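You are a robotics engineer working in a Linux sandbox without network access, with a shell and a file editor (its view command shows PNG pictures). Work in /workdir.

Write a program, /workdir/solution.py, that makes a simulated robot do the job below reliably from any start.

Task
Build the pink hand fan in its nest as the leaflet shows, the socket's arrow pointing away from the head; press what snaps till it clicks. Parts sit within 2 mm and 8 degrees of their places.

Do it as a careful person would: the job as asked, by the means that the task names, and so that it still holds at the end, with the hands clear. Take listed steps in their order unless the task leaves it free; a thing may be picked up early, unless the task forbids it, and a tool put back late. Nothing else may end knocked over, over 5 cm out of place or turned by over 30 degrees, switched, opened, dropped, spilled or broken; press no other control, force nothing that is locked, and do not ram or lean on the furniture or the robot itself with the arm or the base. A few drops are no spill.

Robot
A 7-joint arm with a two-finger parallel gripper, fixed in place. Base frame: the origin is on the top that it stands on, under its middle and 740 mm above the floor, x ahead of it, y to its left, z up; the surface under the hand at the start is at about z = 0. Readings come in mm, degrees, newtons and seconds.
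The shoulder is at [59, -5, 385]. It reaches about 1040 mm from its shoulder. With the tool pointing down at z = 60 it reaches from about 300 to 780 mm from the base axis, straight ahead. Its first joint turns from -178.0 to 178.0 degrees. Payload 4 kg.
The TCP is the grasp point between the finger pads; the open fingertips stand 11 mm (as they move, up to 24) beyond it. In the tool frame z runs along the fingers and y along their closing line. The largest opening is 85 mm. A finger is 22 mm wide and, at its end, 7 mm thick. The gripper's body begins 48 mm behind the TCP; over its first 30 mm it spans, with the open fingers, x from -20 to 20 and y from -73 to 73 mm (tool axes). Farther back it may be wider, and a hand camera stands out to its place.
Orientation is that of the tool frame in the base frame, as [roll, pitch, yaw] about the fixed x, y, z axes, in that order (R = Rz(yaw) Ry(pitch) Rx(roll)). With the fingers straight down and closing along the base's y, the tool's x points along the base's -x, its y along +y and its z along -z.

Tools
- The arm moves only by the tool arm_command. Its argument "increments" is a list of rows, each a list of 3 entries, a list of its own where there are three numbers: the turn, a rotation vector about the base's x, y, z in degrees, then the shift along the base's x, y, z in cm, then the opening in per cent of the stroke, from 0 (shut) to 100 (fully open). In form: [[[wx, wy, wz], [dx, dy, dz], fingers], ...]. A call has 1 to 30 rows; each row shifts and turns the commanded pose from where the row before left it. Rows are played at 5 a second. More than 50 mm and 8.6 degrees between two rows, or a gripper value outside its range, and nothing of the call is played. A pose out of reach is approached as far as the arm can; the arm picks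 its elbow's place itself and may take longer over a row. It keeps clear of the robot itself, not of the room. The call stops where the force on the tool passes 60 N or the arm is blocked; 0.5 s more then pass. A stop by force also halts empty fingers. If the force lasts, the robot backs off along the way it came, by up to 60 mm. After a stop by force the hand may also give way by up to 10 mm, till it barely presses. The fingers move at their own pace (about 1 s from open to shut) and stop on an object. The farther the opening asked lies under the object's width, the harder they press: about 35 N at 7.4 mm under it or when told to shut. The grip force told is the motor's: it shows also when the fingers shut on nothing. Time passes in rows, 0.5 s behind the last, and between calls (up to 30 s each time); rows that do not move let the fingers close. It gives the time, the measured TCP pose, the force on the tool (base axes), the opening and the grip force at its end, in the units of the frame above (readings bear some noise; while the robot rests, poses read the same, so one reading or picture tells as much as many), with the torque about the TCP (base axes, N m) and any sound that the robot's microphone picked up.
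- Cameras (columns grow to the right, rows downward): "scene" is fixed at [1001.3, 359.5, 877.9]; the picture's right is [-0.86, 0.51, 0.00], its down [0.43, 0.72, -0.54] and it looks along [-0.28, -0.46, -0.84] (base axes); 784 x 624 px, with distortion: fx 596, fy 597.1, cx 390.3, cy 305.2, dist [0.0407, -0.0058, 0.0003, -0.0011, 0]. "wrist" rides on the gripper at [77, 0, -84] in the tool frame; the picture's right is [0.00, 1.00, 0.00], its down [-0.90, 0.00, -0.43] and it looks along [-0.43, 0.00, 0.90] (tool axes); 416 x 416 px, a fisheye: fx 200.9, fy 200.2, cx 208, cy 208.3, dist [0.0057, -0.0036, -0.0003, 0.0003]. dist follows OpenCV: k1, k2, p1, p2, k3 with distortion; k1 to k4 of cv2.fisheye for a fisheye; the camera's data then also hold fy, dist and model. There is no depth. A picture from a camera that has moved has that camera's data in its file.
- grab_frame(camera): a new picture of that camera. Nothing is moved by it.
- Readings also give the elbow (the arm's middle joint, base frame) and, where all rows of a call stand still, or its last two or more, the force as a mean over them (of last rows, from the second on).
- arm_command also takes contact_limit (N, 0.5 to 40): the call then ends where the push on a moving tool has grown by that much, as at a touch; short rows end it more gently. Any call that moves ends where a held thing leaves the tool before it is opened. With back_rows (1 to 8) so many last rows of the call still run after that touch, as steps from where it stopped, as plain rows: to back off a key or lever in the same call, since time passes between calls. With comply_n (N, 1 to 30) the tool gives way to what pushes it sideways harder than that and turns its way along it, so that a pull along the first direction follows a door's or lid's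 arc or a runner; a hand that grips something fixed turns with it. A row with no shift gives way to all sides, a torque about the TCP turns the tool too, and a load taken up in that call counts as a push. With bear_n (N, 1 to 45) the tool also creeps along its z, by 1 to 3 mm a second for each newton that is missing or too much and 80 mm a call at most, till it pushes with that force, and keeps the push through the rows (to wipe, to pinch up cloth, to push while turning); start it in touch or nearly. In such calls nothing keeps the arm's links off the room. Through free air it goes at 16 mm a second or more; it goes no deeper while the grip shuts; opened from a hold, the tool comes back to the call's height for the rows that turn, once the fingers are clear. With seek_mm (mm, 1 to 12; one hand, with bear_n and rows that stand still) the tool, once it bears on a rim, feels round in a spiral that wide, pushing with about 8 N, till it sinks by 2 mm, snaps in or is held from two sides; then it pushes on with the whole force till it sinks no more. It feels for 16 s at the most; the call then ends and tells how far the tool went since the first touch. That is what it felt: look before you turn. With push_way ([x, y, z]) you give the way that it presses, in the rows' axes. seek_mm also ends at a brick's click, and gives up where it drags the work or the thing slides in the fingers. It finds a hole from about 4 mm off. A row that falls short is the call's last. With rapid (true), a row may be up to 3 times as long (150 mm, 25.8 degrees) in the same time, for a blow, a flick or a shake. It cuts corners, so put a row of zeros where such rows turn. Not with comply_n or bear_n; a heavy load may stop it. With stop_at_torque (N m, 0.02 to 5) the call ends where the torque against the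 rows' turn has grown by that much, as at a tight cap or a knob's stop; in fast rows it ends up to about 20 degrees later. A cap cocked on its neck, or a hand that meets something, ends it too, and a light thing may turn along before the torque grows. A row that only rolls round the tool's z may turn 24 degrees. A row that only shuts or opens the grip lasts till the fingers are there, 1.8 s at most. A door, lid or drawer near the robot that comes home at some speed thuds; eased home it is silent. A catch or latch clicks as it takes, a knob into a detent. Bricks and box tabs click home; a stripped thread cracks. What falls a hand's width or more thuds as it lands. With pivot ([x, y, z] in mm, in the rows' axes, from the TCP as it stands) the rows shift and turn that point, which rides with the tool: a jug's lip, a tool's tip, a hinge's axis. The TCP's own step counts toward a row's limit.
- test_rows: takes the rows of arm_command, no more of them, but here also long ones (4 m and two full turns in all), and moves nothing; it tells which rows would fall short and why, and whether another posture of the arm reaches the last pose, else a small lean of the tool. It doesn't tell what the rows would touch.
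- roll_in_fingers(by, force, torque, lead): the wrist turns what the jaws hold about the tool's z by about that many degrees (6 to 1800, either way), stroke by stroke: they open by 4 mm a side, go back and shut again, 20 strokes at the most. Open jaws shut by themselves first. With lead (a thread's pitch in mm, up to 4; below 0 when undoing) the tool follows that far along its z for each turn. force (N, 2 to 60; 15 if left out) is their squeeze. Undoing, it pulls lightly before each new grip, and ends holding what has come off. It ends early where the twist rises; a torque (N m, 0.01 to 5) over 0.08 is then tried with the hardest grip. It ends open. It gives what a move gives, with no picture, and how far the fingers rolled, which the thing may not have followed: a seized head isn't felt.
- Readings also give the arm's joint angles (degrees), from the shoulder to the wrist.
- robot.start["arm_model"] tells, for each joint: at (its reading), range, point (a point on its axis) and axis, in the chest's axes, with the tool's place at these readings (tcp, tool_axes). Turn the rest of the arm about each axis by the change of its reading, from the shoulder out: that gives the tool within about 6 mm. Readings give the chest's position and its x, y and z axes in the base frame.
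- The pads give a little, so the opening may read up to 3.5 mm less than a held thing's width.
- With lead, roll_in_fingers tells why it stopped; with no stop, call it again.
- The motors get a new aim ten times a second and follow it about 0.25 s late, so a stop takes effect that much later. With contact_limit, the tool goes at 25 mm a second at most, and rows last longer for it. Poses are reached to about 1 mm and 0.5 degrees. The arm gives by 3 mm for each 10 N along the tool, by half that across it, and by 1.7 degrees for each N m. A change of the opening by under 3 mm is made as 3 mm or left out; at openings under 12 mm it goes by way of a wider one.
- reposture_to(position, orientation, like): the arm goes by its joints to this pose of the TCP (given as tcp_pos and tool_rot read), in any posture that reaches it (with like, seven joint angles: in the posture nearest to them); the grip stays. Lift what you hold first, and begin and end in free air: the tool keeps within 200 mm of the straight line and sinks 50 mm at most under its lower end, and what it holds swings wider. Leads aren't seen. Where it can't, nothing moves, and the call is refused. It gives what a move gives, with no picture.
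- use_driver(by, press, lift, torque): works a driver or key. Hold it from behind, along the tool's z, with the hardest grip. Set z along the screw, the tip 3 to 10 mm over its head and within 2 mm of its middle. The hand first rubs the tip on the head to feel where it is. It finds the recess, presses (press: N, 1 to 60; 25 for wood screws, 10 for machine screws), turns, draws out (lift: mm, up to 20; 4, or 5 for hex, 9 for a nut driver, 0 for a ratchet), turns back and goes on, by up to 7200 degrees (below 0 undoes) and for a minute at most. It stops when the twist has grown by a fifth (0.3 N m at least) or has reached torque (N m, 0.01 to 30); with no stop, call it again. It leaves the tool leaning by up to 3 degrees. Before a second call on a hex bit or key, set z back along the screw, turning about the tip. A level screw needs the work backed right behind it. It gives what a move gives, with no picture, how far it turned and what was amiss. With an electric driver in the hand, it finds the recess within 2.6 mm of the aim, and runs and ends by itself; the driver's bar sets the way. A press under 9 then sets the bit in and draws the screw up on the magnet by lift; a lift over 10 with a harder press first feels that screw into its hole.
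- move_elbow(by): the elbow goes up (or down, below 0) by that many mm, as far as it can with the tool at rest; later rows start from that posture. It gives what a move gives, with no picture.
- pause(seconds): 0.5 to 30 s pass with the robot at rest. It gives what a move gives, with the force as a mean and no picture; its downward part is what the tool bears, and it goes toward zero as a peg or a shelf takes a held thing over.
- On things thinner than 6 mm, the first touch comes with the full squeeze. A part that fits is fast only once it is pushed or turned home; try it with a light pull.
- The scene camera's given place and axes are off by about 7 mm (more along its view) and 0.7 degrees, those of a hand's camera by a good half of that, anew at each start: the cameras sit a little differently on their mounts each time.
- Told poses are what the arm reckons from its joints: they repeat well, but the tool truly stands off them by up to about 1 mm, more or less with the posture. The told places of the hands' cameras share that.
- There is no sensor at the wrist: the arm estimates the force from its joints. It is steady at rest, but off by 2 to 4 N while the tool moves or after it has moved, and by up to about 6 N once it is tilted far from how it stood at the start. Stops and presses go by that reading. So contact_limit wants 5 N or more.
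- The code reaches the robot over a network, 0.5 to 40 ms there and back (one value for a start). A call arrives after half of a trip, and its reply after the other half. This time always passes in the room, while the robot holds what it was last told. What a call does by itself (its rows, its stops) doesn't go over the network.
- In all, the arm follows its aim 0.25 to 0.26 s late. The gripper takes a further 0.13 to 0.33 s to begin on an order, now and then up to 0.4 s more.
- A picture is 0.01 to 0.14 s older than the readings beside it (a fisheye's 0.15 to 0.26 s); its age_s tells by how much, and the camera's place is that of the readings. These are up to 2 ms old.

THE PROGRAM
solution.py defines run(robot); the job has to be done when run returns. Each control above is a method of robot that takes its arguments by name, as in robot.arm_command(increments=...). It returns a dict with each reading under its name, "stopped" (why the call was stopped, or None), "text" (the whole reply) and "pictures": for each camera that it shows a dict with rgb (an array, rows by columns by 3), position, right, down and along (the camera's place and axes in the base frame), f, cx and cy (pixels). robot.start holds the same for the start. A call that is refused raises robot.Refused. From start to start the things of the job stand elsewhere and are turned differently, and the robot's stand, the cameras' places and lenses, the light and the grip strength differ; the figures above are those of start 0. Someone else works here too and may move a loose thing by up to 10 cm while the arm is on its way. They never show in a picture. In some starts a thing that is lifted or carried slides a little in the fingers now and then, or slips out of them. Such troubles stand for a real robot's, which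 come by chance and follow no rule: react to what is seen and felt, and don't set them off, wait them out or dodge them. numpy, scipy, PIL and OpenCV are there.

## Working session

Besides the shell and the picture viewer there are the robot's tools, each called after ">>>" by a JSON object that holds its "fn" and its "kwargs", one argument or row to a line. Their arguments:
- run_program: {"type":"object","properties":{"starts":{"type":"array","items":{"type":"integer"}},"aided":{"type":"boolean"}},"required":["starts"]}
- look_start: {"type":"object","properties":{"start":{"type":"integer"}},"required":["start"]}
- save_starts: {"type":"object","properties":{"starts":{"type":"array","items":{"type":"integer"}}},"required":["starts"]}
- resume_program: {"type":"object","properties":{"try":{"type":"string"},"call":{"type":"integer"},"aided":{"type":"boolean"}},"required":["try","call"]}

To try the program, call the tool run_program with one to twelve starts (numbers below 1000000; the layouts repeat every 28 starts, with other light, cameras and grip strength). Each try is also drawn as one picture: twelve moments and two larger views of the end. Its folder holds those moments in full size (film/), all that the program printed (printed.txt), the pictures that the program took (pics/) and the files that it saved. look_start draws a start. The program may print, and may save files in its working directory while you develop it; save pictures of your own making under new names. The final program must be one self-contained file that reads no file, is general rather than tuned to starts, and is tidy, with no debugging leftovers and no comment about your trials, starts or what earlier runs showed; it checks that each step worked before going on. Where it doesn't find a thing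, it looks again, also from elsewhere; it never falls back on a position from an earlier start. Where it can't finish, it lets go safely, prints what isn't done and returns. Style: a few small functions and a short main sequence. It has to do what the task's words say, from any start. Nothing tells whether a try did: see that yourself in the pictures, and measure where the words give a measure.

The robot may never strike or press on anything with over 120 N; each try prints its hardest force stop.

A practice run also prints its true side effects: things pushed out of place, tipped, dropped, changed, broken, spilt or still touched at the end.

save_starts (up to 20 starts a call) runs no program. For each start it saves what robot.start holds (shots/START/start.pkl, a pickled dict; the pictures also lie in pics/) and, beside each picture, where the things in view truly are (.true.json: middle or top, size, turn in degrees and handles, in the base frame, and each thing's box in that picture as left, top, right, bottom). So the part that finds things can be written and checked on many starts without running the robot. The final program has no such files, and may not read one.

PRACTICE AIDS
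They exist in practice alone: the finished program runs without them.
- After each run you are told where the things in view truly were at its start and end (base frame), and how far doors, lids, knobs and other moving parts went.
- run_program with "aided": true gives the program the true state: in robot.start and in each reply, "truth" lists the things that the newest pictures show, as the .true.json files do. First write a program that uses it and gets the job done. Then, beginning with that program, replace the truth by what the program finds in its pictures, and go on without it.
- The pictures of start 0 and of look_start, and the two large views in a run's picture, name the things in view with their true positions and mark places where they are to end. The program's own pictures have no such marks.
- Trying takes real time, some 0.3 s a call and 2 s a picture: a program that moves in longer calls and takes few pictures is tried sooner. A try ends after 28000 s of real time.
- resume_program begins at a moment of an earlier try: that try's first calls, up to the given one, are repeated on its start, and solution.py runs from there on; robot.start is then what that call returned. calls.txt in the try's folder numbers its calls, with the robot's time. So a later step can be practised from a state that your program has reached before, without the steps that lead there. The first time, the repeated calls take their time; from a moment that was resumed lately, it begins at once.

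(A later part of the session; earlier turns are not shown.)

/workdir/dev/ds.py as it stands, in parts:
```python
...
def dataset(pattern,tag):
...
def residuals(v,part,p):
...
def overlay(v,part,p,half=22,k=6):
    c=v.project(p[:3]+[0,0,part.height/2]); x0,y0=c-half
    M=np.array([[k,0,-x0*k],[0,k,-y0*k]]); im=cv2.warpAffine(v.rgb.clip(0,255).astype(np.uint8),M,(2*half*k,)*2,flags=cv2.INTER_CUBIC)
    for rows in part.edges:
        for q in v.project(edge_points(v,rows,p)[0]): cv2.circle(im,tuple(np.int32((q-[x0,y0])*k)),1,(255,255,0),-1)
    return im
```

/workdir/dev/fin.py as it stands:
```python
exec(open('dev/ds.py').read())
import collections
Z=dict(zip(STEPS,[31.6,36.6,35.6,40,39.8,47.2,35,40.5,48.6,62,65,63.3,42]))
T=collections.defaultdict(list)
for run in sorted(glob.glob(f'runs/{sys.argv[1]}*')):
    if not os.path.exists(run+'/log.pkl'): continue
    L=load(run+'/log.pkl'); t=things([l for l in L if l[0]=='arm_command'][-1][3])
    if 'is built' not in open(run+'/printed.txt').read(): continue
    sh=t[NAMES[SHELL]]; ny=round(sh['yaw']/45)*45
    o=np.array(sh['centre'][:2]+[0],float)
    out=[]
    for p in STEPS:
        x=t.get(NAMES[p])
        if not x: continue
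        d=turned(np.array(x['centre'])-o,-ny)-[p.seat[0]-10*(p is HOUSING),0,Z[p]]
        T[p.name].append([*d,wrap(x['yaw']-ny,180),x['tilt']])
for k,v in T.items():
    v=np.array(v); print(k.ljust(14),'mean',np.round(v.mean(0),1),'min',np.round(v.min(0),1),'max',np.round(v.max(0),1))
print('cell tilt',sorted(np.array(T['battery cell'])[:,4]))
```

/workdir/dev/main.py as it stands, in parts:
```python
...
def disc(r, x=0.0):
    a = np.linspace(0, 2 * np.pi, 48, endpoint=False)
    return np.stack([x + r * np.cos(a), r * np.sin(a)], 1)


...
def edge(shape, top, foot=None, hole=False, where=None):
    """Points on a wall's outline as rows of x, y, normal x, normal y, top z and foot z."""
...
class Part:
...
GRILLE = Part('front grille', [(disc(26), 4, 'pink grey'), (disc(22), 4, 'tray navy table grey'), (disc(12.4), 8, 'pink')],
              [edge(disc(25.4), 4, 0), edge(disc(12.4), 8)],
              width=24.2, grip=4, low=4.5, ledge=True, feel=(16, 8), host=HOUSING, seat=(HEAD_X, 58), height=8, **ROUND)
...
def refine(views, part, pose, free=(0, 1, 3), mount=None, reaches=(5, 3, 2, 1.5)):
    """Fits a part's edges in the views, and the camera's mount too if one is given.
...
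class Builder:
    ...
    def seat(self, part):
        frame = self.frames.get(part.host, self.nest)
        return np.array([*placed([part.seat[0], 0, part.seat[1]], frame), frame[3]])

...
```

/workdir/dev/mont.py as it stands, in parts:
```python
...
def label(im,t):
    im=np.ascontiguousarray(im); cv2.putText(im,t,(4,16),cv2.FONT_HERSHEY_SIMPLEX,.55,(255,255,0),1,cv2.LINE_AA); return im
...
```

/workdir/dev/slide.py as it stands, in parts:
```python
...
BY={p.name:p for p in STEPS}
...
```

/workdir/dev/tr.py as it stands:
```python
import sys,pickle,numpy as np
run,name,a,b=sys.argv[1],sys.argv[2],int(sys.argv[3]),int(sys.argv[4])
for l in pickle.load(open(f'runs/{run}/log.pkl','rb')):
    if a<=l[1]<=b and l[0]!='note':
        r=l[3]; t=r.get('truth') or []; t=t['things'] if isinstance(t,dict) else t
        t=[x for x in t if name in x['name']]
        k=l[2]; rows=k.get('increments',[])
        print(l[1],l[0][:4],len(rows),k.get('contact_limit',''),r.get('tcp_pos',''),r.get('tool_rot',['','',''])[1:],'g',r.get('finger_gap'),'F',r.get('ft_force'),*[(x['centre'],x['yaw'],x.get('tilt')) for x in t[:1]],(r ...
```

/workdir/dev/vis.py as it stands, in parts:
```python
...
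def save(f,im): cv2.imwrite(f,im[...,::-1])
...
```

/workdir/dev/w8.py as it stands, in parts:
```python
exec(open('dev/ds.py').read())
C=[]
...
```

>>> {"fn": "run_program", "kwargs": {
  "starts": [28,29,30,31,32,33,34,35,36,37,39,40],
  "aided": true
}}

```text
start 28: the program ran to its end; ended at 433 s after 221 calls; force stops 0; side effects: none; picture: runs/035_start28/film.png
truly, at the start (base frame, mm): ribbed handle shell middle [688.0, -318.0, 11.0], turned 93.0 degrees; charging socket block middle [693.0, -428.0, 14.0], turned 93.0 degrees; fan battery cell middle [514.0, -111.0, 9.0], turned 78.0 degrees; switch board middle [618.0, -277.0, 10.0], turned 93.0 degrees; head housing middle [778.0, 170.0, 31.0], turned 94.0 degrees; small motor middle [787.0, 266.0, 19.0], turned 94.0 degrees; front grille middle [649.0, 149.0, 8.0], turned 94.0 degrees; cell clip middle [621.0, -347.0, 11.0], turned 93.0 degrees; button cap middle [624.0, -416.0, 10.0], turned 93.0 degrees; loose impeller middle [723.0, 248.0, 12.0], turned 94.0 degrees; display cap middle [714.0, 156.0, 8.0], turned 94.0 degrees; front ring middle [640.0, 239.0, 9.0], turned 94.0 degrees; handle cover middle [556.0, -349.0, 13.0], turned 93.0 degrees; hand fan leaflet middle [341.0, -136.0, 133.0], turned 89.0 degrees; handle parts tray middle [624.0, -346.0, 7.0], turned 93.0 degrees
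truly, at the end (base frame, mm): ribbed handle shell middle [665.0, -113.0, 32.0], turned 90.0 degrees; head housing middle [665.0, -27.0, 35.0], turned 89.0 degrees; front grille middle [666.0, -17.0, 62.0], turned 89.0 degrees; button cap middle [665.0, -79.0, 47.0], turned 89.0 degrees; loose impeller middle [665.0, -17.0, 49.0], turned 90.0 degrees; display cap middle [666.0, -17.0, 65.0], turned 90.0 degrees; front ring middle [665.0, -17.0, 63.0], turned 89.0 degrees; handle cover middle [665.0, -113.0, 42.0], turned 90.0 degrees; handle parts tray middle [624.0, -346.0, 7.0], turned 93.0 degrees; hand fan leaflet middle [341.0, -136.0, 133.0], turned 89.0 degrees; head parts tray middle [711.0, 198.0, 7.0], turned 94.0 degrees
The fan is built.

start 29: the program ran to its end; ended at 452 s after 216 calls; force stops 0; side effects: none; picture: runs/035_start29/film.png
truly, at the start (base frame, mm): ribbed handle shell middle [638.0, -277.0, 11.0], turned 88.0 degrees; charging socket block middle [635.0, -387.0, 14.0], turned 88.0 degrees; fan battery cell middle [457.0, -39.0, 9.0], turned 95.0 degrees; switch board middle [572.0, -230.0, 10.0], turned 88.0 degrees; head housing middle [665.0, 206.0, 31.0], turned 66.0 degrees; small motor middle [717.0, 287.0, 19.0], turned 66.0 degrees; front grille middle [541.0, 247.0, 8.0], turned 66.0 degrees; cell clip middle [570.0, -300.0, 11.0], turned 88.0 degrees; button cap middle [567.0, -370.0, 10.0], turned 88.0 degrees; loose impeller middle [652.0, 301.0, 12.0], turned 66.0 degrees; display cap middle [602.0, 223.0, 8.0], turned 66.0 degrees; front ring middle [575.0, 331.0, 9.0], turned 66.0 degrees; handle cover middle [505.0, -298.0, 13.0], turned 88.0 degrees; boxed wrist strap middle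 [284.0, 296.0, 14.0], turned 90.0 degrees; boxed wrist strap middle [286.0, 347.0, 14.0], turned 89.0 degrees; boxed wrist strap middle [213.0, 296.0, 14.0], turned 90.0 degrees
truly, at the end (base frame, mm): ribbed handle shell middle [615.0, -63.0, 32.0], turned 90.0 degrees; head housing middle [615.0, 24.0, 35.0], turned 90.0 degrees; front grille middle [615.0, 33.0, 62.0], turned 90.0 degrees; button cap middle [615.0, -29.0, 47.0], turned 90.0 degrees; loose impeller middle [616.0, 33.0, 49.0], turned 90.0 degrees; display cap middle [615.0, 33.0, 65.0], turned 89.0 degrees; front ring middle [615.0, 33.0, 63.0], turned 89.0 degrees; handle cover middle [615.0, -63.0, 42.0], turned 90.0 degrees; handle parts tray middle [573.0, -300.0, 7.0], turned 88.0 degrees; hand fan leaflet middle [302.0, -122.0, 133.0], turned 84.0 degrees; head parts tray middle [619.0, 262.0, 7.0], turned 66.0 degrees
Trying again, as the switch board could not be gripped.
The fan is built.

start 30: the program ran to its end; ended at 439 s after 212 calls; force stops 0; side effects: none; picture: runs/035_start30/film.png
truly, at the start (base frame, mm): ribbed handle shell middle [700.0, -272.0, 11.0], turned 89.0 degrees; charging socket block middle [697.0, -382.0, 14.0], turned 89.0 degrees; fan battery cell middle [459.0, -76.0, 9.0], turned 76.0 degrees; switch board middle [633.0, -226.0, 10.0], turned 89.0 degrees; head housing middle [695.0, 241.0, 31.0], turned 102.0 degrees; small motor middle [691.0, 337.0, 19.0], turned 102.0 degrees; front grille middle [570.0, 203.0, 8.0], turned 102.0 degrees; cell clip middle [631.0, -296.0, 11.0], turned 89.0 degrees; button cap middle [630.0, -366.0, 10.0], turned 89.0 degrees; loose impeller middle [629.0, 311.0, 12.0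], turned 102.0 degrees; display cap middle [633.0, 218.0, 8.0], turned 102.0 degrees; front ring middle [549.0, 290.0, 9.0], turned 102.0 degrees; handle cover middle [566.0, -294.0, 13.0], turned 89.0 degrees; hand fan leaflet middle [304.0, -78.0, 133.0], turned 85.0 degrees; handle parts tray middle [634.0, -296.0, 7.0], turned 89.0 degrees
truly, at the end (base frame, mm): ribbed handle shell middle [615.0, -62.0, 32.0], turned 90.0 degrees; head housing middle [615.0, 24.0, 35.0], turned 90.0 degrees; front grille middle [615.0, 32.0, 62.0], turned 90.0 degrees; button cap middle [615.0, -28.0, 47.0], turned 90.0 degrees; loose impeller middle [615.0, 34.0, 49.0], turned 89.0 degrees; display cap middle [615.0, 32.0, 65.0], turned 90.0 degrees; front ring middle [615.0, 33.0, 63.0], turned 89.0 degrees; handle cover middle [615.0, -62.0, 42.0], turned 90.0 degrees; handle parts tray middle [634.0, -296.0, 7.0], turned 89.0 degrees; hand fan leaflet middle [304.0, -78.0, 133.0], turned 85.0 degrees; head parts tray middle [625.0, 260.0, 7.0], turned 102.0 degrees
The fan is built.

start 31: the program ran to its end; ended at 418 s after 221 calls; force stops 0; side effects: none; picture: runs/035_start31/film.png
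truly, at the start (base frame, mm): ribbed handle shell middle [733.0, -323.0, 11.0], turned 86.0 degrees; charging socket block middle [725.0, -433.0, 14.0], turned 86.0 degrees; fan battery cell middle [569.0, -42.0, 9.0], turned 110.0 degrees; switch board middle [669.0, -274.0, 10.0], turned 86.0 degrees; head housing middle [713.0, 171.0, 31.0], turned 116.0 degrees; small motor middle [685.0, 263.0, 19.0], turned 116.0 degrees; front grille middle [602.0, 103.0, 8.0], turned 116.0 degrees; cell clip middle [664.0, -343.0, 11.0], turned 86.0 degrees; button cap middle [659.0, -413.0, 10.0], turned 86.0 degrees; loose impeller middle [632.0, 223.0, 12.0], turned 116.0 degrees; display cap middle [659.0, 133.0, 8.0], turned 116.0 degrees; front ring middle [560.0, 183.0, 9.0], turned 116.0 degrees; handle cover middle [599.0, -339.0, 13.0], turned 86.0 degrees; hand fan leaflet middle [421.0, -213.0, 133.0], turned 89.0 degrees; handle parts tray middle [667.0, -344.0, 7.0], turned 86.0 degrees
truly, at the end (base frame, mm): ribbed handle shell middle [715.0, -114.0, 32.0], turned 90.0 degrees; head housing middle [715.0, -27.0, 35.0], turned 91.0 degrees; front grille middle [715.0, -17.0, 62.0], turned 90.0 degrees; button cap middle [714.0, -79.0, 47.0], turned 91.0 degrees; loose impeller middle [714.0, -17.0, 49.0], turned 90.0 degrees; display cap middle [715.0, -17.0, 65.0], turned 91.0 degrees; front ring middle [714.0, -17.0, 63.0], turned 90.0 degrees; handle cover middle [715.0, -114.0, 42.0], turned 90.0 degrees; handle parts tray middle [667.0, -344.0, 7.0], turned 86.0 degrees; hand fan leaflet middle [421.0, -213.0, 133.0], turned 89.0 degrees; head parts tray middle [641.0, 172.0, 7.0], turned 116.0 degrees
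The fan is built.

start 32: the program ran to its end; ended at 481 s after 263 calls; force stops 0; side effects: none; picture: runs/035_start32/film.png
truly, at the start (base frame, mm): ribbed handle shell middle [703.0, -137.0, 11.0], turned -173.0 degrees; charging socket block middle [812.0, -123.0, 14.0], turned -173.0 degrees; fan battery cell middle [463.0, -392.0, 9.0], turned 160.0 degrees; switch board middle [667.0, -210.0, 10.0], turned -173.0 degrees; head housing middle [228.0, -192.0, 31.0], turned -156.0 degrees; small motor middle [135.0, -216.0, 19.0], turned -156.0 degrees; front grille middle [291.0, -306.0, 8.0], turned -156.0 degrees; cell clip middle [736.0, -201.0, 11.0], turned -173.0 degrees; button cap middle [806.0, -193.0, 10.0], turned -173.0 degrees; loose impeller middle [173.0, -271.0, 12.0], turned -156.0 degrees; display cap middle [263.0, -247.0, 8.0], turned -156.0 degrees; front ring middle [210.0, -345.0, 9.0], turned -156.0 degrees; handle cover middle [744.0, -266.0, 13.0], turned -173.0 degrees; hand fan leaflet middle [451.0, -531.0, 133.0], turned 179.0 degrees; head parts tray middle [224.0, -265.0, 7.0], turned -156.0 degrees
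truly, at the end (base frame, mm): ribbed handle shell middle [513.0, -235.0, 32.0], turned 180.0 degrees; head housing middle [427.0, -235.0, 35.0], turned 179.0 degrees; front grille middle [417.0, -234.0, 62.0], turned -180.0 degrees; button cap middle [479.0, -236.0, 47.0], turned 180.0 degrees; loose impeller middle [417.0, -235.0, 49.0], turned 180.0 degrees; display cap middle [417.0, -234.0, 65.0], turned -180.0 degrees; front ring middle [417.0, -235.0, 63.0], turned -180.0 degrees; handle cover middle [513.0, -235.0, 42.0], turned 180.0 degrees; handle parts tray middle [736.0, -198.0, 7.0], turned -173.0 degrees; hand fan leaflet middle [451.0, -531.0, 133.0], turned 179.0 degrees; head parts tray middle [224.0, -264.0, 7.0], turned -156.0 degrees
Trying again, as the cell clip could not be gripped.
The fan is built.

start 33: the program ran to its end; ended at 418 s after 211 calls; force stops 0; side effects: none; picture: runs/035_start33/film.png
truly, at the start (base frame, mm): ribbed handle shell middle [683.0, -316.0, 11.0], turned 89.0 degrees; charging socket block middle [682.0, -426.0, 14.0], turned 89.0 degrees; fan battery cell middle [505.0, -94.0, 9.0], turned 87.0 degrees; switch board middle [615.0, -271.0, 10.0], turned 89.0 degrees; head housing middle [672.0, 157.0, 31.0], turned 89.0 degrees; small motor middle [688.0, 252.0, 19.0], turned 89.0 degrees; front grille middle [541.0, 147.0, 8.0], turned 89.0 degrees; cell clip middle [614.0, -341.0, 11.0], turned 89.0 degrees; button cap middle [614.0, -411.0, 10.0], turned 89.0 degrees; loose impeller middle [623.0, 240.0, 12.0], turned 89.0 degrees; display cap middle [606.0, 148.0, 8.0], turned 89.0 degrees; front ring middle [540.0, 237.0, 9.0], turned 89.0 degrees; handle cover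 middle [549.0, -340.0, 13.0], turned 89.0 degrees; hand fan leaflet middle [366.0, -81.0, 133.0], turned 91.0 degrees; handle parts tray middle [617.0, -341.0, 7.0], turned 89.0 degrees
truly, at the end (base frame, mm): ribbed handle shell middle [665.0, -113.0, 32.0], turned 90.0 degrees; head housing middle [665.0, -26.0, 35.0], turned 90.0 degrees; front grille middle [665.0, -16.0, 62.0], turned 90.0 degrees; button cap middle [665.0, -79.0, 47.0], turned 90.0 degrees; loose impeller middle [665.0, -17.0, 49.0], turned 90.0 degrees; display cap middle [665.0, -16.0, 65.0], turned 91.0 degrees; front ring middle [665.0, -17.0, 63.0], turned 90.0 degrees; handle cover middle [665.0, -113.0, 42.0], turned 90.0 degrees; handle parts tray middle [617.0, -341.0, 7.0], turned 89.0 degrees; hand fan leaflet middle [366.0, -81.0, 133.0], turned 91.0 degrees; head parts tray middle [607.0, 191.0, 7.0], turned 89.0 degrees
The fan is built.

start 34: the program ran to its end; ended at 427 s after 226 calls; force stops 0; side effects: none; picture: runs/035_start34/film.png
truly, at the start (base frame, mm): ribbed handle shell middle [680.0, -223.0, 11.0], turned 90.0 degrees; charging socket block middle [680.0, -333.0, 14.0], turned 90.0 degrees; fan battery cell middle [562.0, -43.0, 12.0], turned 90.0 degrees; switch board middle [612.0, -178.0, 10.0], turned 90.0 degrees; head housing middle [724.0, 276.0, 31.0], turned 112.0 degrees; small motor middle [703.0, 370.0, 19.0], turned 112.0 degrees; front grille middle [608.0, 217.0, 8.0], turned 112.0 degrees; cell clip middle [612.0, -248.0, 11.0], turned 90.0 degrees; button cap middle [612.0, -318.0, 10.0], turned 90.0 degrees; loose impeller middle [647.0, 334.0, 12.0], turned 112.0 degrees; display cap middle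 [667.0, 243.0, 8.0], turned 112.0 degrees; front ring middle [572.0, 299.0, 9.0], turned 112.0 degrees; handle cover middle [547.0, -248.0, 13.0], turned 90.0 degrees; handle parts tray middle [615.0, -248.0, 7.0], turned 90.0 degrees; hand fan leaflet middle [344.0, -73.0, 133.0], turned 87.0 degrees
truly, at the end (base frame, mm): ribbed handle shell middle [666.0, -13.0, 32.0], turned 90.0 degrees; head housing middle [665.0, 74.0, 35.0], turned 90.0 degrees; front grille middle [666.0, 82.0, 62.0], turned 90.0 degrees; button cap middle [665.0, 21.0, 47.0], turned 91.0 degrees; loose impeller middle [665.0, 83.0, 49.0], turned 89.0 degrees; display cap middle [666.0, 82.0, 65.0], turned 90.0 degrees; front ring middle [665.0, 83.0, 63.0], turned 90.0 degrees; handle cover middle [665.0, -13.0, 42.0], turned 90.0 degrees; handle parts tray middle [615.0, -248.0, 7.0], turned 90.0 degrees; hand fan leaflet middle [344.0, -73.0, 133.0], turned 87.0 degrees; head parts tray middle [651.0, 283.0, 7.0], turned 112.0 degrees
Trying again, as the front ring could not be gripped.
The fan is built.

start 35: the program ran to its end; ended at 418 s after 211 calls; force stops 0; side effects: none; picture: runs/035_start35/film.png
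truly, at the start (base frame, mm): ribbed handle shell middle [684.0, -225.0, 11.0], turned 87.0 degrees; charging socket block middle [678.0, -335.0, 14.0], turned 87.0 degrees; fan battery cell middle [530.0, 88.0, 9.0], turned 58.0 degrees; switch board middle [618.0, -177.0, 10.0], turned 87.0 degrees; head housing middle [651.0, 249.0, 31.0], turned 85.0 degrees; small motor middle [675.0, 342.0, 19.0], turned 85.0 degrees; front grille middle [520.0, 249.0, 8.0], turned 85.0 degrees; cell clip middle [615.0, -247.0, 11.0], turned 87.0 degrees; button cap middle [611.0, -316.0, 10.0], turned 87.0 degrees; loose impeller middle [609.0, 335.0, 12.0], turned 85.0 degrees; display cap middle [585.0, 244.0, 8.0], turned 85.0 degrees; front ring middle [526.0, 338.0, 9.0], turned 85.0 degrees; handle cover middle [550.0, -243.0, 13.0], turned 87.0 degrees; hand fan leaflet middle [355.0, -91.0, 133.0], turned 96.0 degrees; handle parts tray middle [618.0, -247.0, 7.0], turned 87.0 degrees
truly, at the end (base frame, mm): ribbed handle shell middle [665.0, -13.0, 32.0], turned 90.0 degrees; head housing middle [665.0, 74.0, 35.0], turned 90.0 degrees; front grille middle [665.0, 83.0, 62.0], turned 98.0 degrees; button cap middle [666.0, 21.0, 47.0], turned 91.0 degrees; loose impeller middle [666.0, 83.0, 49.0], turned 95.0 degrees; display cap middle [665.0, 83.0, 65.0], turned 92.0 degrees; front ring middle [665.0, 83.0, 63.0], turned 99.0 degrees; handle cover middle [665.0, -13.0, 42.0], turned 90.0 degrees; handle parts tray middle [618.0, -247.0, 7.0], turned 87.0 degrees; hand fan leaflet middle [355.0, -91.0, 133.0], turned 96.0 degrees; head parts tray middle [589.0, 287.0, 7.0], turned 85.0 degrees
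The fan is built.

start 36: the program ran to its end; ended at 431 s after 223 calls; force stops 0; side effects: none; picture: runs/035_start36/film.png
truly, at the start (base frame, mm): ribbed handle shell middle [682.0, -318.0, 11.0], turned 89.0 degrees; charging socket block middle [680.0, -428.0, 14.0], turned 89.0 degrees; fan battery cell middle [533.0, -41.0, 9.0], turned 78.0 degrees; switch board middle [614.0, -271.0, 10.0], turned 89.0 degrees; head housing middle [747.0, 159.0, 31.0], turned 96.0 degrees; small motor middle [752.0, 254.0, 19.0], turned 96.0 degrees; front grille middle [619.0, 133.0, 8.0], turned 96.0 degrees; cell clip middle [613.0, -341.0, 11.0], turned 89.0 degrees; button cap middle [612.0, -411.0, 10.0], turned 89.0 degrees; loose impeller middle [689.0, 235.0, 12.0], turned 96.0 degrees; display cap middle [684.0, 142.0, 8.0], turned 96.0 degrees; front ring middle [607.0, 222.0, 9.0], turned 96.0 degrees; handle cover middle [548.0, -340.0, 13.0], turned 89.0 degrees; boxed wrist strap middle [334.0, 246.0, 14.0], turned 90.0 degrees; boxed wrist strap middle [336.0, 297.0, 14.0], turned 89.0 degrees; boxed wrist strap middle [263.0, 246.0, 14.0], turned 90.0 degrees
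truly, at the end (base frame, mm): ribbed handle shell middle [665.0, -113.0, 32.0], turned 90.0 degrees; head housing middle [665.0, -26.0, 35.0], turned 90.0 degrees; front grille middle [665.0, -17.0, 62.0], turned 90.0 degrees; button cap middle [665.0, -78.0, 47.0], turned 89.0 degrees; loose impeller middle [665.0, -16.0, 49.0], turned 90.0 degrees; display cap middle [665.0, -17.0, 65.0], turned 90.0 degrees; front ring middle [665.0, -17.0, 63.0], turned 90.0 degrees; handle cover middle [665.0, -113.0, 42.0], turned 90.0 degrees; handle parts tray middle [616.0, -341.0, 7.0], turned 89.0 degrees; hand fan leaflet middle [375.0, -55.0, 133.0], turned 88.0 degrees; head parts tray middle [679.0, 185.0, 7.0], turned 96.0 degrees
The fan is built.

start 37: the program ran to its end; ended at 506 s after 255 calls; force stops 0; side effects: none; picture: runs/035_start37/film.png
truly, at the start (base frame, mm): ribbed handle shell middle [653.0, 274.0, 11.0], turned 136.0 degrees; charging socket block middle [732.0, 198.0, 14.0], turned 136.0 degrees; fan battery cell middle [334.0, 320.0, 9.0], turned 122.0 degrees; switch board middle [573.0, 256.0, 10.0], turned 136.0 degrees; head housing middle [405.0, 642.0, 31.0], turned 122.0 degrees; small motor middle [368.0, 730.0, 19.0], turned 122.0 degrees; front grille middle [302.0, 562.0, 8.0], turned 122.0 degrees; cell clip middle [624.0, 208.0, 11.0], turned 136.0 degrees; button cap middle [674.0, 160.0, 10.0], turned 136.0 degrees; loose impeller middle [319.0, 684.0, 12.0], turned 122.0 degrees; display cap middle [356.0, 598.0, 8.0], turned 122.0 degrees; front ring middle [251.0, 636.0, 9.0], turned 122.0 degrees; handle cover middle [579.0, 161.0, 13.0], turned 136.0 degrees; handle parts tray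 middle [626.0, 210.0, 7.0], turned 136.0 degrees; hand fan leaflet middle [213.0, 193.0, 133.0], turned 132.0 degrees
truly, at the end (base frame, mm): ribbed handle shell middle [479.0, 391.0, 32.0], turned 135.0 degrees; head housing middle [418.0, 452.0, 35.0], turned 135.0 degrees; front grille middle [412.0, 459.0, 62.0], turned 133.0 degrees; button cap middle [456.0, 415.0, 47.0], turned 134.0 degrees; loose impeller middle [411.0, 459.0, 49.0], turned 137.0 degrees; display cap middle [412.0, 459.0, 65.0], turned 133.0 degrees; front ring middle [411.0, 459.0, 63.0], turned 135.0 degrees; handle cover middle [479.0, 391.0, 42.0], turned 135.0 degrees; handle parts tray middle [626.0, 210.0, 7.0], turned 136.0 degrees; hand fan leaflet middle [213.0, 193.0, 133.0], turned 132.0 degrees; head parts tray middle [333.0, 634.0, 7.0], turned 122.0 degrees
Trying again, as the impeller could not be gripped.
The fan is built.

start 39: the program ran to its end; ended at 421 s after 221 calls; force stops 0; side effects: none; picture: runs/035_start39/film.png
truly, at the start (base frame, mm): ribbed handle shell middle [718.0, -268.0, 11.0], turned 90.0 degrees; charging socket block middle [719.0, -378.0, 14.0], turned 90.0 degrees; fan battery cell middle [559.0, 22.0, 9.0], turned 114.0 degrees; switch board middle [650.0, -224.0, 10.0], turned 90.0 degrees; head housing middle [765.0, 208.0, 31.0], turned 112.0 degrees; small motor middle [743.0, 302.0, 19.0], turned 112.0 degrees; front grille middle [649.0, 148.0, 8.0], turned 112.0 degrees; cell clip middle [651.0, -294.0, 11.0], turned 90.0 degrees; button cap middle [651.0, -364.0, 10.0], turned 90.0 degrees; loose impeller middle [687.0, 265.0, 12.0], turned 112.0 degrees; display cap middle [708.0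, 174.0, 8.0], turned 112.0 degrees; front ring middle [612.0, 230.0, 9.0], turned 112.0 degrees; handle cover middle [586.0, -294.0, 13.0], turned 90.0 degrees; hand fan leaflet middle [407.0, 41.0, 133.0], turned 88.0 degrees; handle parts tray middle [654.0, -294.0, 7.0], turned 90.0 degrees; head parts tray middle [692.0, 214.0, 7.0], turned 112.0 degrees
truly, at the end (base frame, mm): ribbed handle shell middle [715.0, -63.0, 32.0], turned 90.0 degrees; head housing middle [715.0, 24.0, 35.0], turned 89.0 degrees; front grille middle [716.0, 34.0, 62.0], turned 90.0 degrees; button cap middle [716.0, -29.0, 47.0], turned 90.0 degrees; loose impeller middle [716.0, 33.0, 49.0], turned 89.0 degrees; display cap middle [716.0, 34.0, 65.0], turned 89.0 degrees; front ring middle [715.0, 33.0, 63.0], turned 90.0 degrees; handle cover middle [715.0, -63.0, 42.0], turned 90.0 degrees; handle parts tray middle [654.0, -294.0, 7.0], turned 90.0 degrees; hand fan leaflet middle [407.0, 41.0, 133.0], turned 88.0 degrees; head parts tray middle [692.0, 214.0, 7.0], turned 112.0 degrees
The fan is built.

start 40: the program ran to its end; ended at 602 s after 281 calls; force stops 0; side effects: none; picture: runs/035_start40/film.png
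truly, at the start (base frame, mm): ribbed handle shell middle [738.0, -272.0, 11.0], turned 83.0 degrees; charging socket block middle [726.0, -381.0, 14.0], turned 83.0 degrees; fan battery cell middle [564.0, -44.0, 9.0], turned 73.0 degrees; switch board middle [676.0, -220.0, 10.0], turned 83.0 degrees; head housing middle [771.0, 242.0, 31.0], turned 99.0 degrees; small motor middle [770.0, 338.0, 19.0], turned 99.0 degrees; front grille middle [645.0, 208.0, 8.0], turned 99.0 degrees; cell clip middle [668.0, -289.0, 11.0], turned 83.0 degrees; button cap middle [660.0, -359.0, 10.0], turned 83.0 degrees; loose impeller middle [708.0, 314.0, 12.0], turned 99.0 degrees; display cap middle [708.0, 221.0, 8.0], turned 99.0 degrees; front ring middle [627.0, 297.0, 9.0], turned 99.0 degrees; handle cover middle [603.0, -282.0, 13.0], turned 83.0 degrees; hand fan leaflet middle [414.0, -61.0, 133.0], turned 86.0 degrees; handle parts tray middle [671.0, -289.0, 7.0], turned 83.0 degrees
truly, at the end (base frame, mm): ribbed handle shell middle [715.0, -63.0, 32.0], turned 90.0 degrees; head housing middle [715.0, 23.0, 35.0], turned 90.0 degrees; front grille middle [715.0, 32.0, 62.0], turned 90.0 degrees; button cap middle [715.0, -29.0, 47.0], turned 90.0 degrees; loose impeller middle [715.0, 32.0, 49.0], turned 89.0 degrees; display cap middle [715.0, 32.0, 66.0], turned 87.0 degrees; front ring middle [715.0, 32.0, 63.0], turned 90.0 degrees; handle cover middle [715.0, -63.0, 42.0], turned 90.0 degrees; handle parts tray middle [671.0, -289.0, 7.0], turned 83.0 degrees; hand fan leaflet middle [414.0, -61.0, 133.0], turned 86.0 degrees; head parts tray middle [701.0, 263.0, 7.0], turned 99.0 degrees
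The fan is built.
```

```bash
cd /workdir && python dev/summ.py 035 22 | grep -v "it sank and bears" | cut -c1-130; grep -h "check front" runs/035*/log.txt; python dev/fin.py 035 | head -13
```

```text
== runs/035_start28 grasps 15 cpu 30 The fan is built.

== runs/035_start29 grasps 16 cpu 29 Trying again, as the switch board could not be gripped.
The fan is bui
   32 pressed handle shell -1.28
   44 odd sought socket block [-0.23 1.31 1.28]
   72 touch cell clip [-0.19 0.16 2.88]
   80 grasp switch board [1.00 -0.66 3.10] 4.10 [1.40 0.90 3.70]
   80 odd grasp switch board [1.00 -0.66 3.10] 4.10
   103 touch button cap [-0.21 -1.05 2.78]
   115 odd sought head housing [-0.79 -1.47 1.68]
   131 odd put back motor
   155 grasp impeller [-0.23 -0.84 -1.69] 13.70 [-0.40 1.20 1.40]
   158 touch impeller [-0.18 -0.69 3.08]
   159 push impeller [-0.38 -0.49 2.18] True
   170 odd sought front grille [2.13 2.23 1.48]
   178 check front grille [-0.37 -0.48 0.00 0.00] 0.39
   196 touch front ring [-0.38 -0.48 2.38]
   212 touch handle cover [-0.15 -0.69 2.88]
   213 push handle cover [0.24 -0.49 1.78] True
== runs/035_start30 grasps 14 cpu 31 The fan is built.
   27 touch handle shell [0.55 -0.17 3.30]
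   28 odd sought handle shell [1.75 -0.27 2.70]
   120 touch head housing [-0.26 -0.36 7.58]
   121 odd sought head housing [0.24 -0.66 -0.22]
   208 touch handle cover [0.37 -0.59 6.48]
   209 odd sought handle cover [1.06 0.72 -0.22]
== runs/035_start31 grasps 15 cpu 29 The fan is built.
   32 pressed handle shell 1.02
   217 touch handle cover [0.35 -0.11 2.58]
== runs/035_start32 grasps 19 cpu 31 Trying again, as the cell clip could not be gripped.
The fan is built.
   82 odd grasp cell clip [0.46 0.46 0.17] 0.00
   85 fit cell clip 0.00 None True
   87 fit cell clip 0.00 None True
== runs/035_start33 grasps 14 cpu 29 The fan is built.
   168 check front grille [0.03 1.45 0.00 0.00] 0.39
   206 touch handle cover [-0.60 -0.72 7.18]
   207 odd sought handle cover [1.00 1.48 0.38]
== runs/035_start34 grasps 16 cpu 29 Trying again, as the front ring could not be gripped.
The fan is built
   168 check front grille [0.09 1.29 0.00 0.00] 0.43
   187 odd grasp front ring [-0.63 -0.36 -0.93] 0.00
   190 fit front ring 0.00 [594.6 307.2 0.00 0.00] True
   192 fit front ring 0.00 [588.5 302.1 0.00 0.00] True
== runs/035_start35 grasps 14 cpu 27 The fan is built.
   106 touch head housing [-0.02 -1.10 6.28]
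   107 odd sought head housing [-0.22 -2.30 4.18]
   107 odd put back head housing
== runs/035_start36 grasps 15 cpu 27 The fan is built.
   218 touch handle cover [-1.05 -0.35 6.98]
   219 odd sought handle cover [1.55 -0.84 0.78]
== runs/035_start37 grasps 18 cpu 29 Trying again, as the impeller could not be gripped.
The fan is built.
   104 grasp head housing [0.34 0.44 1.70] 56.00 [-1.00 2.30 3.00]
   148 odd grasp impeller [-0.65 -0.09 -0.85] 0.00
   151 fit impeller 0.00 [284.9 649.2 0.00 0.00] True
   153 fit impeller 0.00 [284.6 650.3 0.00 0.00] True
   173 fit impeller 0.52 [540.8 450.4 0.00 121.8] True
   236 touch handle cover [0.21 -0.13 7.18]
   237 odd sought handle cover [1.42 -0.34 6.08]
   237 odd put back handle cover
   250 touch handle cover [0.13 -0.20 8.18]
   251 odd sought handle cover [1.75 0.02 2.68]
   252 push handle cover [1.68 0.09 1.48] True
== runs/035_start39 grasps 15 cpu 30 The fan is built.
   88 fit switch board 0.55 [650.3 -223.3 4.00 90.04] True
== runs/035_start40 grasps 19 cpu 30 The fan is built.
   28 odd sought handle shell [0.30 0.02 0.00]
   96 odd sought switch board [-0.79 2.94 0.18]
   149 odd put back motor
   162 odd put back motor
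   175 odd put back motor
   225 touch front grille [-0.40 -1.31 2.38]
   226 odd sought front grille [0.99 2.69 -0.62]
   234 check front grille [-0.89 -0.54 0.00 0.00] 0.38
   256 touch front ring [-0.21 -0.32 2.78]
   272 touch handle cover [0.06 -0.39 7.48]
   273 odd sought handle cover [0.86 1.12 2.08]
   274 push handle cover [0.96 0.62 2.08] False
 179 check front grille [0.14 -0.15 0.00 0.00] 0.82
 178 check front grille [-0.37 -0.48 0.00 0.00] 0.39
 170 check front grille [0.02 -0.04 0.00 0.00] 0.84
 179 check front grille [0.13 0.15 0.00 0.00] 0.77
 221 check front grille [0.60 -0.37 0.00 0.00] 0.71
 168 check front grille [0.03 1.45 0.00 0.00] 0.39
 168 check front grille [0.09 1.29 0.00 0.00] 0.43
 169 check front grille [0.30 -0.48 0.00 0.00] 0.84
 180 check front grille [-0.15 0.07 0.00 0.00] 1.00
 198 check front grille [0.05 -0.49 0.00 0.00] 0.91
 179 check front grille [0.16 0.14 0.00 0.00] 0.84
 234 check front grille [-0.89 -0.54 0.00 0.00] 0.38
handle shell   mean [0.  0.  0.4 0.  0. ] min [0.  0.  0.4 0.  0. ] max [0.  0.  0.4 0.  0. ]
socket block   mean [-0.5  0.1  0.4  0.2  0. ] min [-0.7 -1.   0.4  0.   0. ] max [0.3 1.  0.4 1.  0. ]
battery cell   mean [-0.3  0.2  0.4  0.  14.8] min [-0.6 -1.   0.4 -1.  11. ] max [ 1.5  1.   0.4  1.  34. ]
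cell clip      mean [-0.2  0.1  0.  -0.1  0. ] min [-0.5 -0.   0.  -1.   0. ] max [0.6 1.  0.  0.  0. ]
switch board   mean [-0.1  0.   0.2 -0.1  0. ] min [-1.  -1.   0.2 -1.   0. ] max [0.8 1.  0.2 0.  0. ]
button cap     mean [-0.1  0.  -0.2  0.   0. ] min [-1.  -1.  -0.2 -1.   0. ] max [ 0.8  1.  -0.2  1.   0. ]
head housing   mean [ 0.1  0.1  0.  -0.2  0. ] min [-0.5  0.   0.  -1.   0. ] max [0.5 1.  0.  1.  0. ]
motor          mean [-0.5 -0.2  0.5 -0.5  0. ] min [ -1.5  -1.    0.5 -12.    0. ] max [0.5 1.  0.5 9.  0. ]
impeller       mean [-0.4 -0.1  0.4  0.2  0. ] min [-1.5 -1.   0.4 -1.   0. ] max [0.5 1.  0.4 5.  0. ]
front grille   mean [-0.6 -0.3  0.   0.4  0. ] min [-2.5 -1.   0.  -2.   0. ] max [0.5 0.  0.  8.  0. ]
display cap    mean [-0.6 -0.3  0.1 -0.2  0. ] min [-2.5 -1.   0.  -3.   0. ] max [0.5 0.  1.  2.  0. ]
front ring     mean [-0.6  0.2 -0.3  0.5  0. ] min [-1.5  0.  -0.3 -1.   0. ] max [ 0.5  1.  -0.3  9.   0. ]
handle cover   mean [0.4 0.1 0.  0.  0. ] min [0.4 0.  0.  0.  0. ] max [0.4 1.  0.  0.  0. ]
```

```bash
cd /workdir && cat > dev/y7.py <<'EOF'
import sys,glob,re,numpy as np
R=[]
for f in sorted(glob.glob(f'runs/{sys.argv[1]}*/log.txt')):
    t=open(f).read()
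    def g(p,k):
        m=re.search(p+r' \[?(.*)',t); return float(re.findall(r'-?\d+\.\d+',m[1])[k]) if m else np.nan
    lv=g('pressed handle shell',0); off=lv if f[5:8]>='035' else 0
    R.append([lv,g(r'\d grasp impeller',2),g(r'\d grasp front grille',2),g('touch socket block',2)+off,g('touch cell clip',2)+off,g('touch display cap',2)+off,g('pressed socket block',0),g('pressed motor',0)])
    if abs(lv)>.6: print(f[5:-8],np.round(R[-1],1))
R=np.array(R); R=R[~np.isnan(R).any(1)]; R=R[R[:,3]<3]
np.set_printoptions(precision=2,suppress=True); print(R.mean(0),R.std(0)); print(np.corrcoef(R.T)[0]); print([round(np.polyfit(R[:,0],R[:,k],1)[0],2) for k in range(8)])
EOF
python dev/y7.py '03[0135]'; grep -E "motor" runs/035_start40/log.txt | cut -c1-100; python dev/tr.py 035_start40 motor 143 150 | cut -c1-170
```

```text
030_start17 [-0.9  nan  nan  0.   1.6  nan  0.3  nan]
031_start17 [-0.9  nan  nan  0.   1.5  nan -0.   nan]
033_start3 [ 1.3  0.8  0.7  0.7  1.6  1.9  0.1 -0.2]
035_start29 [-1.3 -1.7 -1.1  0.5  1.6  0.3  0.4 -0. ]
035_start31 [ 1.   0.5  0.6  0.5  1.6  1.9 -0.1 -0.3]
[ 0.18 -0.02  0.08  0.28  1.6   1.22  0.16 -0.08] [0.42 0.47 0.33 0.3  0.23 0.39 0.17 0.19]
[ 1.    0.8   0.85  0.05 -0.1   0.74 -0.52 -0.39]
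[np.float64(1.0), np.float64(0.89), np.float64(0.67), np.float64(0.04), np.float64(-0.05), np.float64(0.68), np.float64(-0.21), np.float64(-0.17)]
 129 candidate motor 0.96 [771.3 339.1 4.00 0.00]
 129 candidate motor 0.57 [679.7 -206.2 4.00 0.00]
 129 candidate motor 0.50 [532.2 149.3 0.00 0.00]
 131 fit motor 0.91 [771.0 338.6 4.00 99.51] True
 136 grasp motor [0.46 0.49 0.07] 15.50 [0.80 -0.60 2.70]
 138 carried motor None 15.50
 143 fit motor 0.90 [629.6 -28.37 0.00 99.51] True
 146 grasp motor [0.04 0.07 -0.15] 15.80 [0.10 -0.10 2.10]
 148 carried motor None 15.80
 149 touch motor [-0.21 0.39 1.88]
 149 odd put back motor
 151 carried motor None 15.80
 156 fit motor 0.89 [630.9 -28.86 0.00 99.51] True
 159 grasp motor [0.47 -0.04 0.25] 15.80 [-0.20 0.50 1.30]
 161 carried motor None 15.80
 162 touch motor [-0.43 -0.22 2.28]
 162 odd put back motor
 164 carried motor None 15.80
 169 fit motor 0.91 [632.2 -28.38 0.00 99.51] True
 172 grasp motor [0.04 0.08 0.35] 15.80 [-0.50 -0.30 4.20]
 174 carried motor None 15.80
 175 touch motor [-0.61 0.08 1.68]
 175 odd put back motor
 177 carried motor None 15.50
 182 fit motor 0.87 [633.2 -27.95 0.00 99.51] True
 185 grasp motor [0.49 -0.45 -0.05] 15.50 [-0.70 -2.10 0.90]
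 187 carried motor None 15.50
 188 touch motor [-0.52 0.18 -1.42]
 193 pressed motor -0.12
143 grab 0   ['', ''] g None F None ([628.0, -29.0, 15.0], 99.0, 0)  
144 arm_ 4  [629.9, -27.2, 58.6] [0.1, 99.4] g 27.7 F [-1.2, -0.1, 1.1] ([628.0, -29.0, 15.0], 99.0, 0)  
145 arm_ 6 8 [629.5, -28.2, 37.9] [0.1, 99.4] g 27.7 F [-0.3, -0.4, 1.8] ([628.0, -29.0, 15.0], 99.0, 0)  
146 arm_ 2  [629.6, -28.3, 38.1] [0.1, 99.4] g 15.8 F [0.1, -0.1, 2.1] ([629.0, -29.0, 15.0], 99.0, 0)  
147 arm_ 5  [629.1, -28.4, 107.0] [0.0, 99.4] g 15.8 F [-1.6, 0.2, 2.2] ([629.0, -29.0, 84.0], 99.0, 0)  
148 arm_ 8  [716.5, 34.3, 107.2] [0.1, 89.8] g 15.8 F [-2.3, -1.4, 1.6] ([716.0, 33.0, 83.0], 90.0, 0)  
149 arm_ 10 7 [716.3, 34.5, 71.5] [0.2, 89.8] g 15.8 F [-4.5, 0.7, 7.2] ([716.0, 33.0, 48.0], 90.0, 0)  
150 arm_ 3  [716.4, 34.7, 106.7] [0.1, 89.8] g 15.8 F [-0.9, -0.7, 1.7] ([716.0, 34.0, 83.0], 90.0, 0)  
```

```bash
cd /workdir && cat > dev/y8.py <<'EOF'
exec(open('dev/ds.py').read())
ims=[]
for run,o,n,part,tp,V in dataset(sys.argv[1],'check'):
    if part is not BY[sys.argv[2]]: continue
    v=V(); p=np.r_[tp[:2],part.seat[1],0]
    out=[]
    for edges in ([GRILLE.edges[1]],[GRILLE.edges[0]],[edge(disc(float(sys.argv[3])),8,hole=True)]):
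        q,_,sh=refine([v],Part('x',[],edges),p,(0,1),reaches=(3,2,1.5)); out.append((np.round(q[:2]-p[:2],1).tolist(),round(float(sh),2)))
    print(run,n[3].round(2),out)
    ims.append(label(overlay(v,part,q,48,4),run))
save('v/a.png',mgrid(ims[:8],4))
EOF
python dev/y8.py 035 'front grille' 5
```

```text
035_start28 0.82 [([-0.7, -0.1], 1.0), ([0.4, -1.8], 0.48), ([0.2, 0.2], 0.67)]
035_start29 0.39 [([-1.4, -0.5], 0.98), ([0.7, -1.0], 0.49), ([-0.6, -0.7], 0.8)]
035_start30 0.84 [([1.4, 1.1], 1.0), ([0.4, -0.6], 0.53), ([0.8, 1.0], 0.5)]
035_start31 0.77 [([-0.7, -1.2], 1.0), ([-1.3, 0.7], 0.47), ([-0.6, -0.5], 0.63)]
035_start32 0.71 [([0.0, 0.4], 1.0), ([0.3, 0.1], 0.59), ([-1.1, 0.4], 0.77)]
035_start33 0.39 [([0.1, -0.2], 1.0), ([-0.4, -0.3], 0.6), ([1.0, -0.7], 0.67)]
035_start34 0.43 [([0.0, -0.9], 1.0), ([-1.7, 0.6], 0.52), ([-0.4, -0.6], 0.57)]
035_start35 0.84 [([0.4, 0.4], 0.98), ([0.2, 0.4], 0.78), ([0.7, 1.1], 0.4)]
035_start36 1.0 [([-0.8, -0.4], 1.0), ([0.6, 1.0], 0.51), ([-0.5, -0.5], 0.63)]
035_start37 0.91 [([1.4, 0.4], 1.0), ([-0.1, -1.1], 0.52), ([1.8, 0.6], 0.67)]
035_start39 0.84 [([-0.1, 0.3], 1.0), ([0.1, 0.2], 0.77), ([0.3, -0.0], 0.57)]
035_start40 0.38 [([1.9, 0.5], 0.98), ([-0.5, 0.8], 0.45), ([0.8, 0.7], 0.6)]
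```

View /workdir/v/a.png

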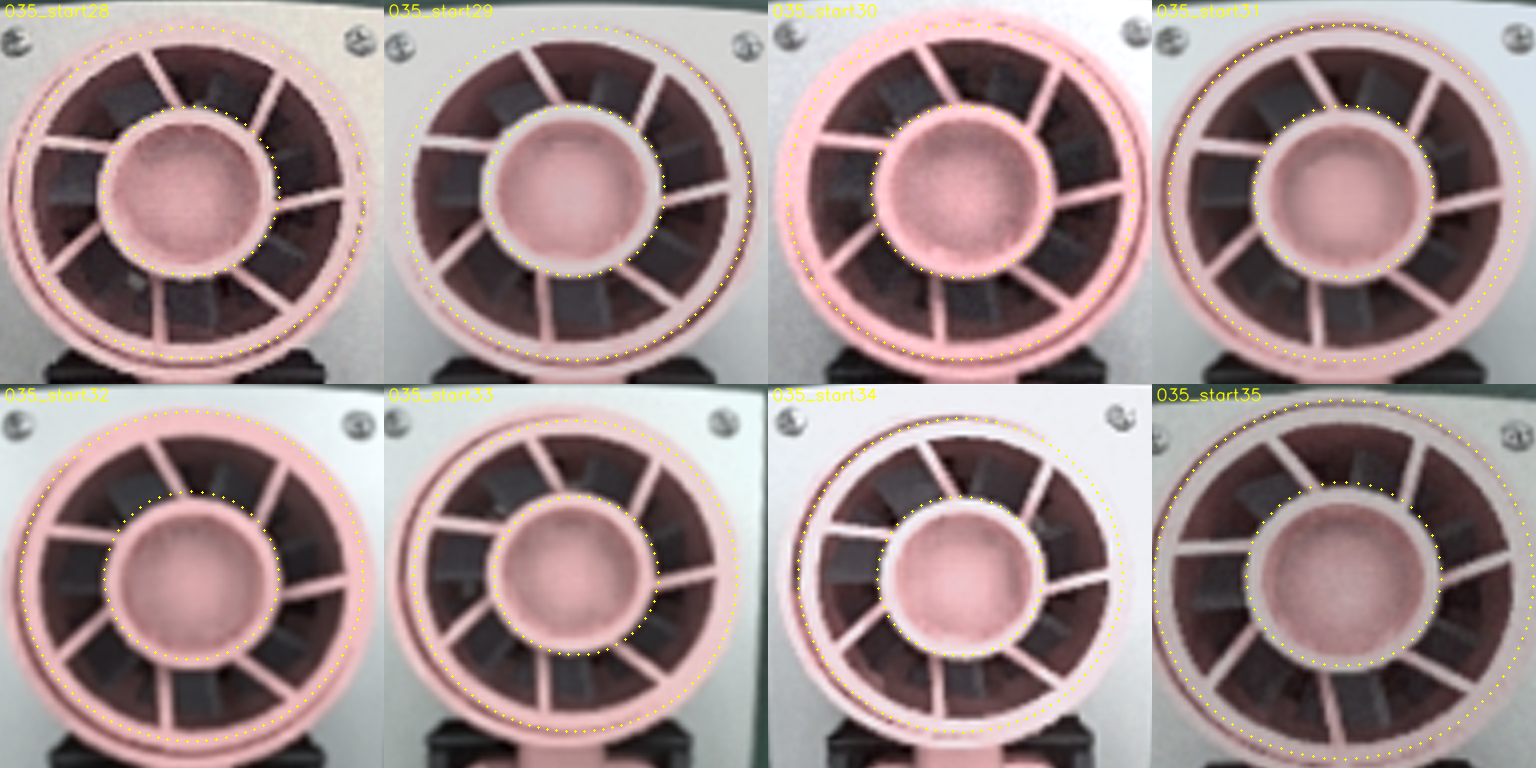

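```bash
cd /workdir && cat > dev/y9.py <<'EOF'
exec(open('dev/ds.py').read())
for tag in ('check','fit'):
  R=[]
  for run,o,n,part,tp,V in dataset('035',tag):
    if part is not GRILLE: continue
    v=V(); p=np.r_[tp[:2],part.seat[1],0] if tag=='check' else np.array(n[3])
    X=Part('x',[],[edge(disc(22.6),4,hole=True),GRILLE.edges[1]])
    q,_,sh=refine([v],X,p,(0,1),reaches=(3,2,1.5))
    R.append([*(q-p)[:2],sh,*[np.mean(r) for r in residuals(v,X,q)]])
  print(np.round(R,2).T)
EOF
python dev/y9.py
```

```text
[[-0.66 -1.44  1.38 -0.68  0.01  0.07  0.02  0.45 -0.83  1.39 -0.1   1.91]
 [-0.1  -0.48  1.18 -1.26  0.34 -0.25 -0.89  0.39 -0.32  0.39  0.32  0.53]
 [ 0.72  0.7   0.65  0.97  1.    0.97  0.97  0.97  0.78  0.68  0.85  0.69]
 [-0.38 -0.35 -0.43 -0.23 -0.22 -0.24 -0.27 -0.21 -0.39 -0.43 -0.34 -0.4 ]
 [ 0.15  0.18  0.19  0.14  0.08  0.13  0.1   0.06  0.12  0.13  0.12  0.16]]
[[ 0.03 -0.01 -0.01 -0.02 -0.06 -0.    0.06 -0.02  0.03 -0.02  0.05 -0.02]
 [ 0.05 -0.02  0.09  0.    0.01  0.11  0.04  0.07  0.07  0.02  0.02  0.04]
 [ 0.99  0.99  0.99  0.99  1.    1.    1.    0.99  1.    1.    1.    0.99]
 [-0.31 -0.09 -0.33 -0.11 -0.26 -0.22 -0.19 -0.24 -0.35 -0.32 -0.23 -0.3 ]
 [ 0.07  0.24  0.14  0.16  0.1   0.11  0.09  0.1   0.04  0.04  0.09  0.04]]
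```

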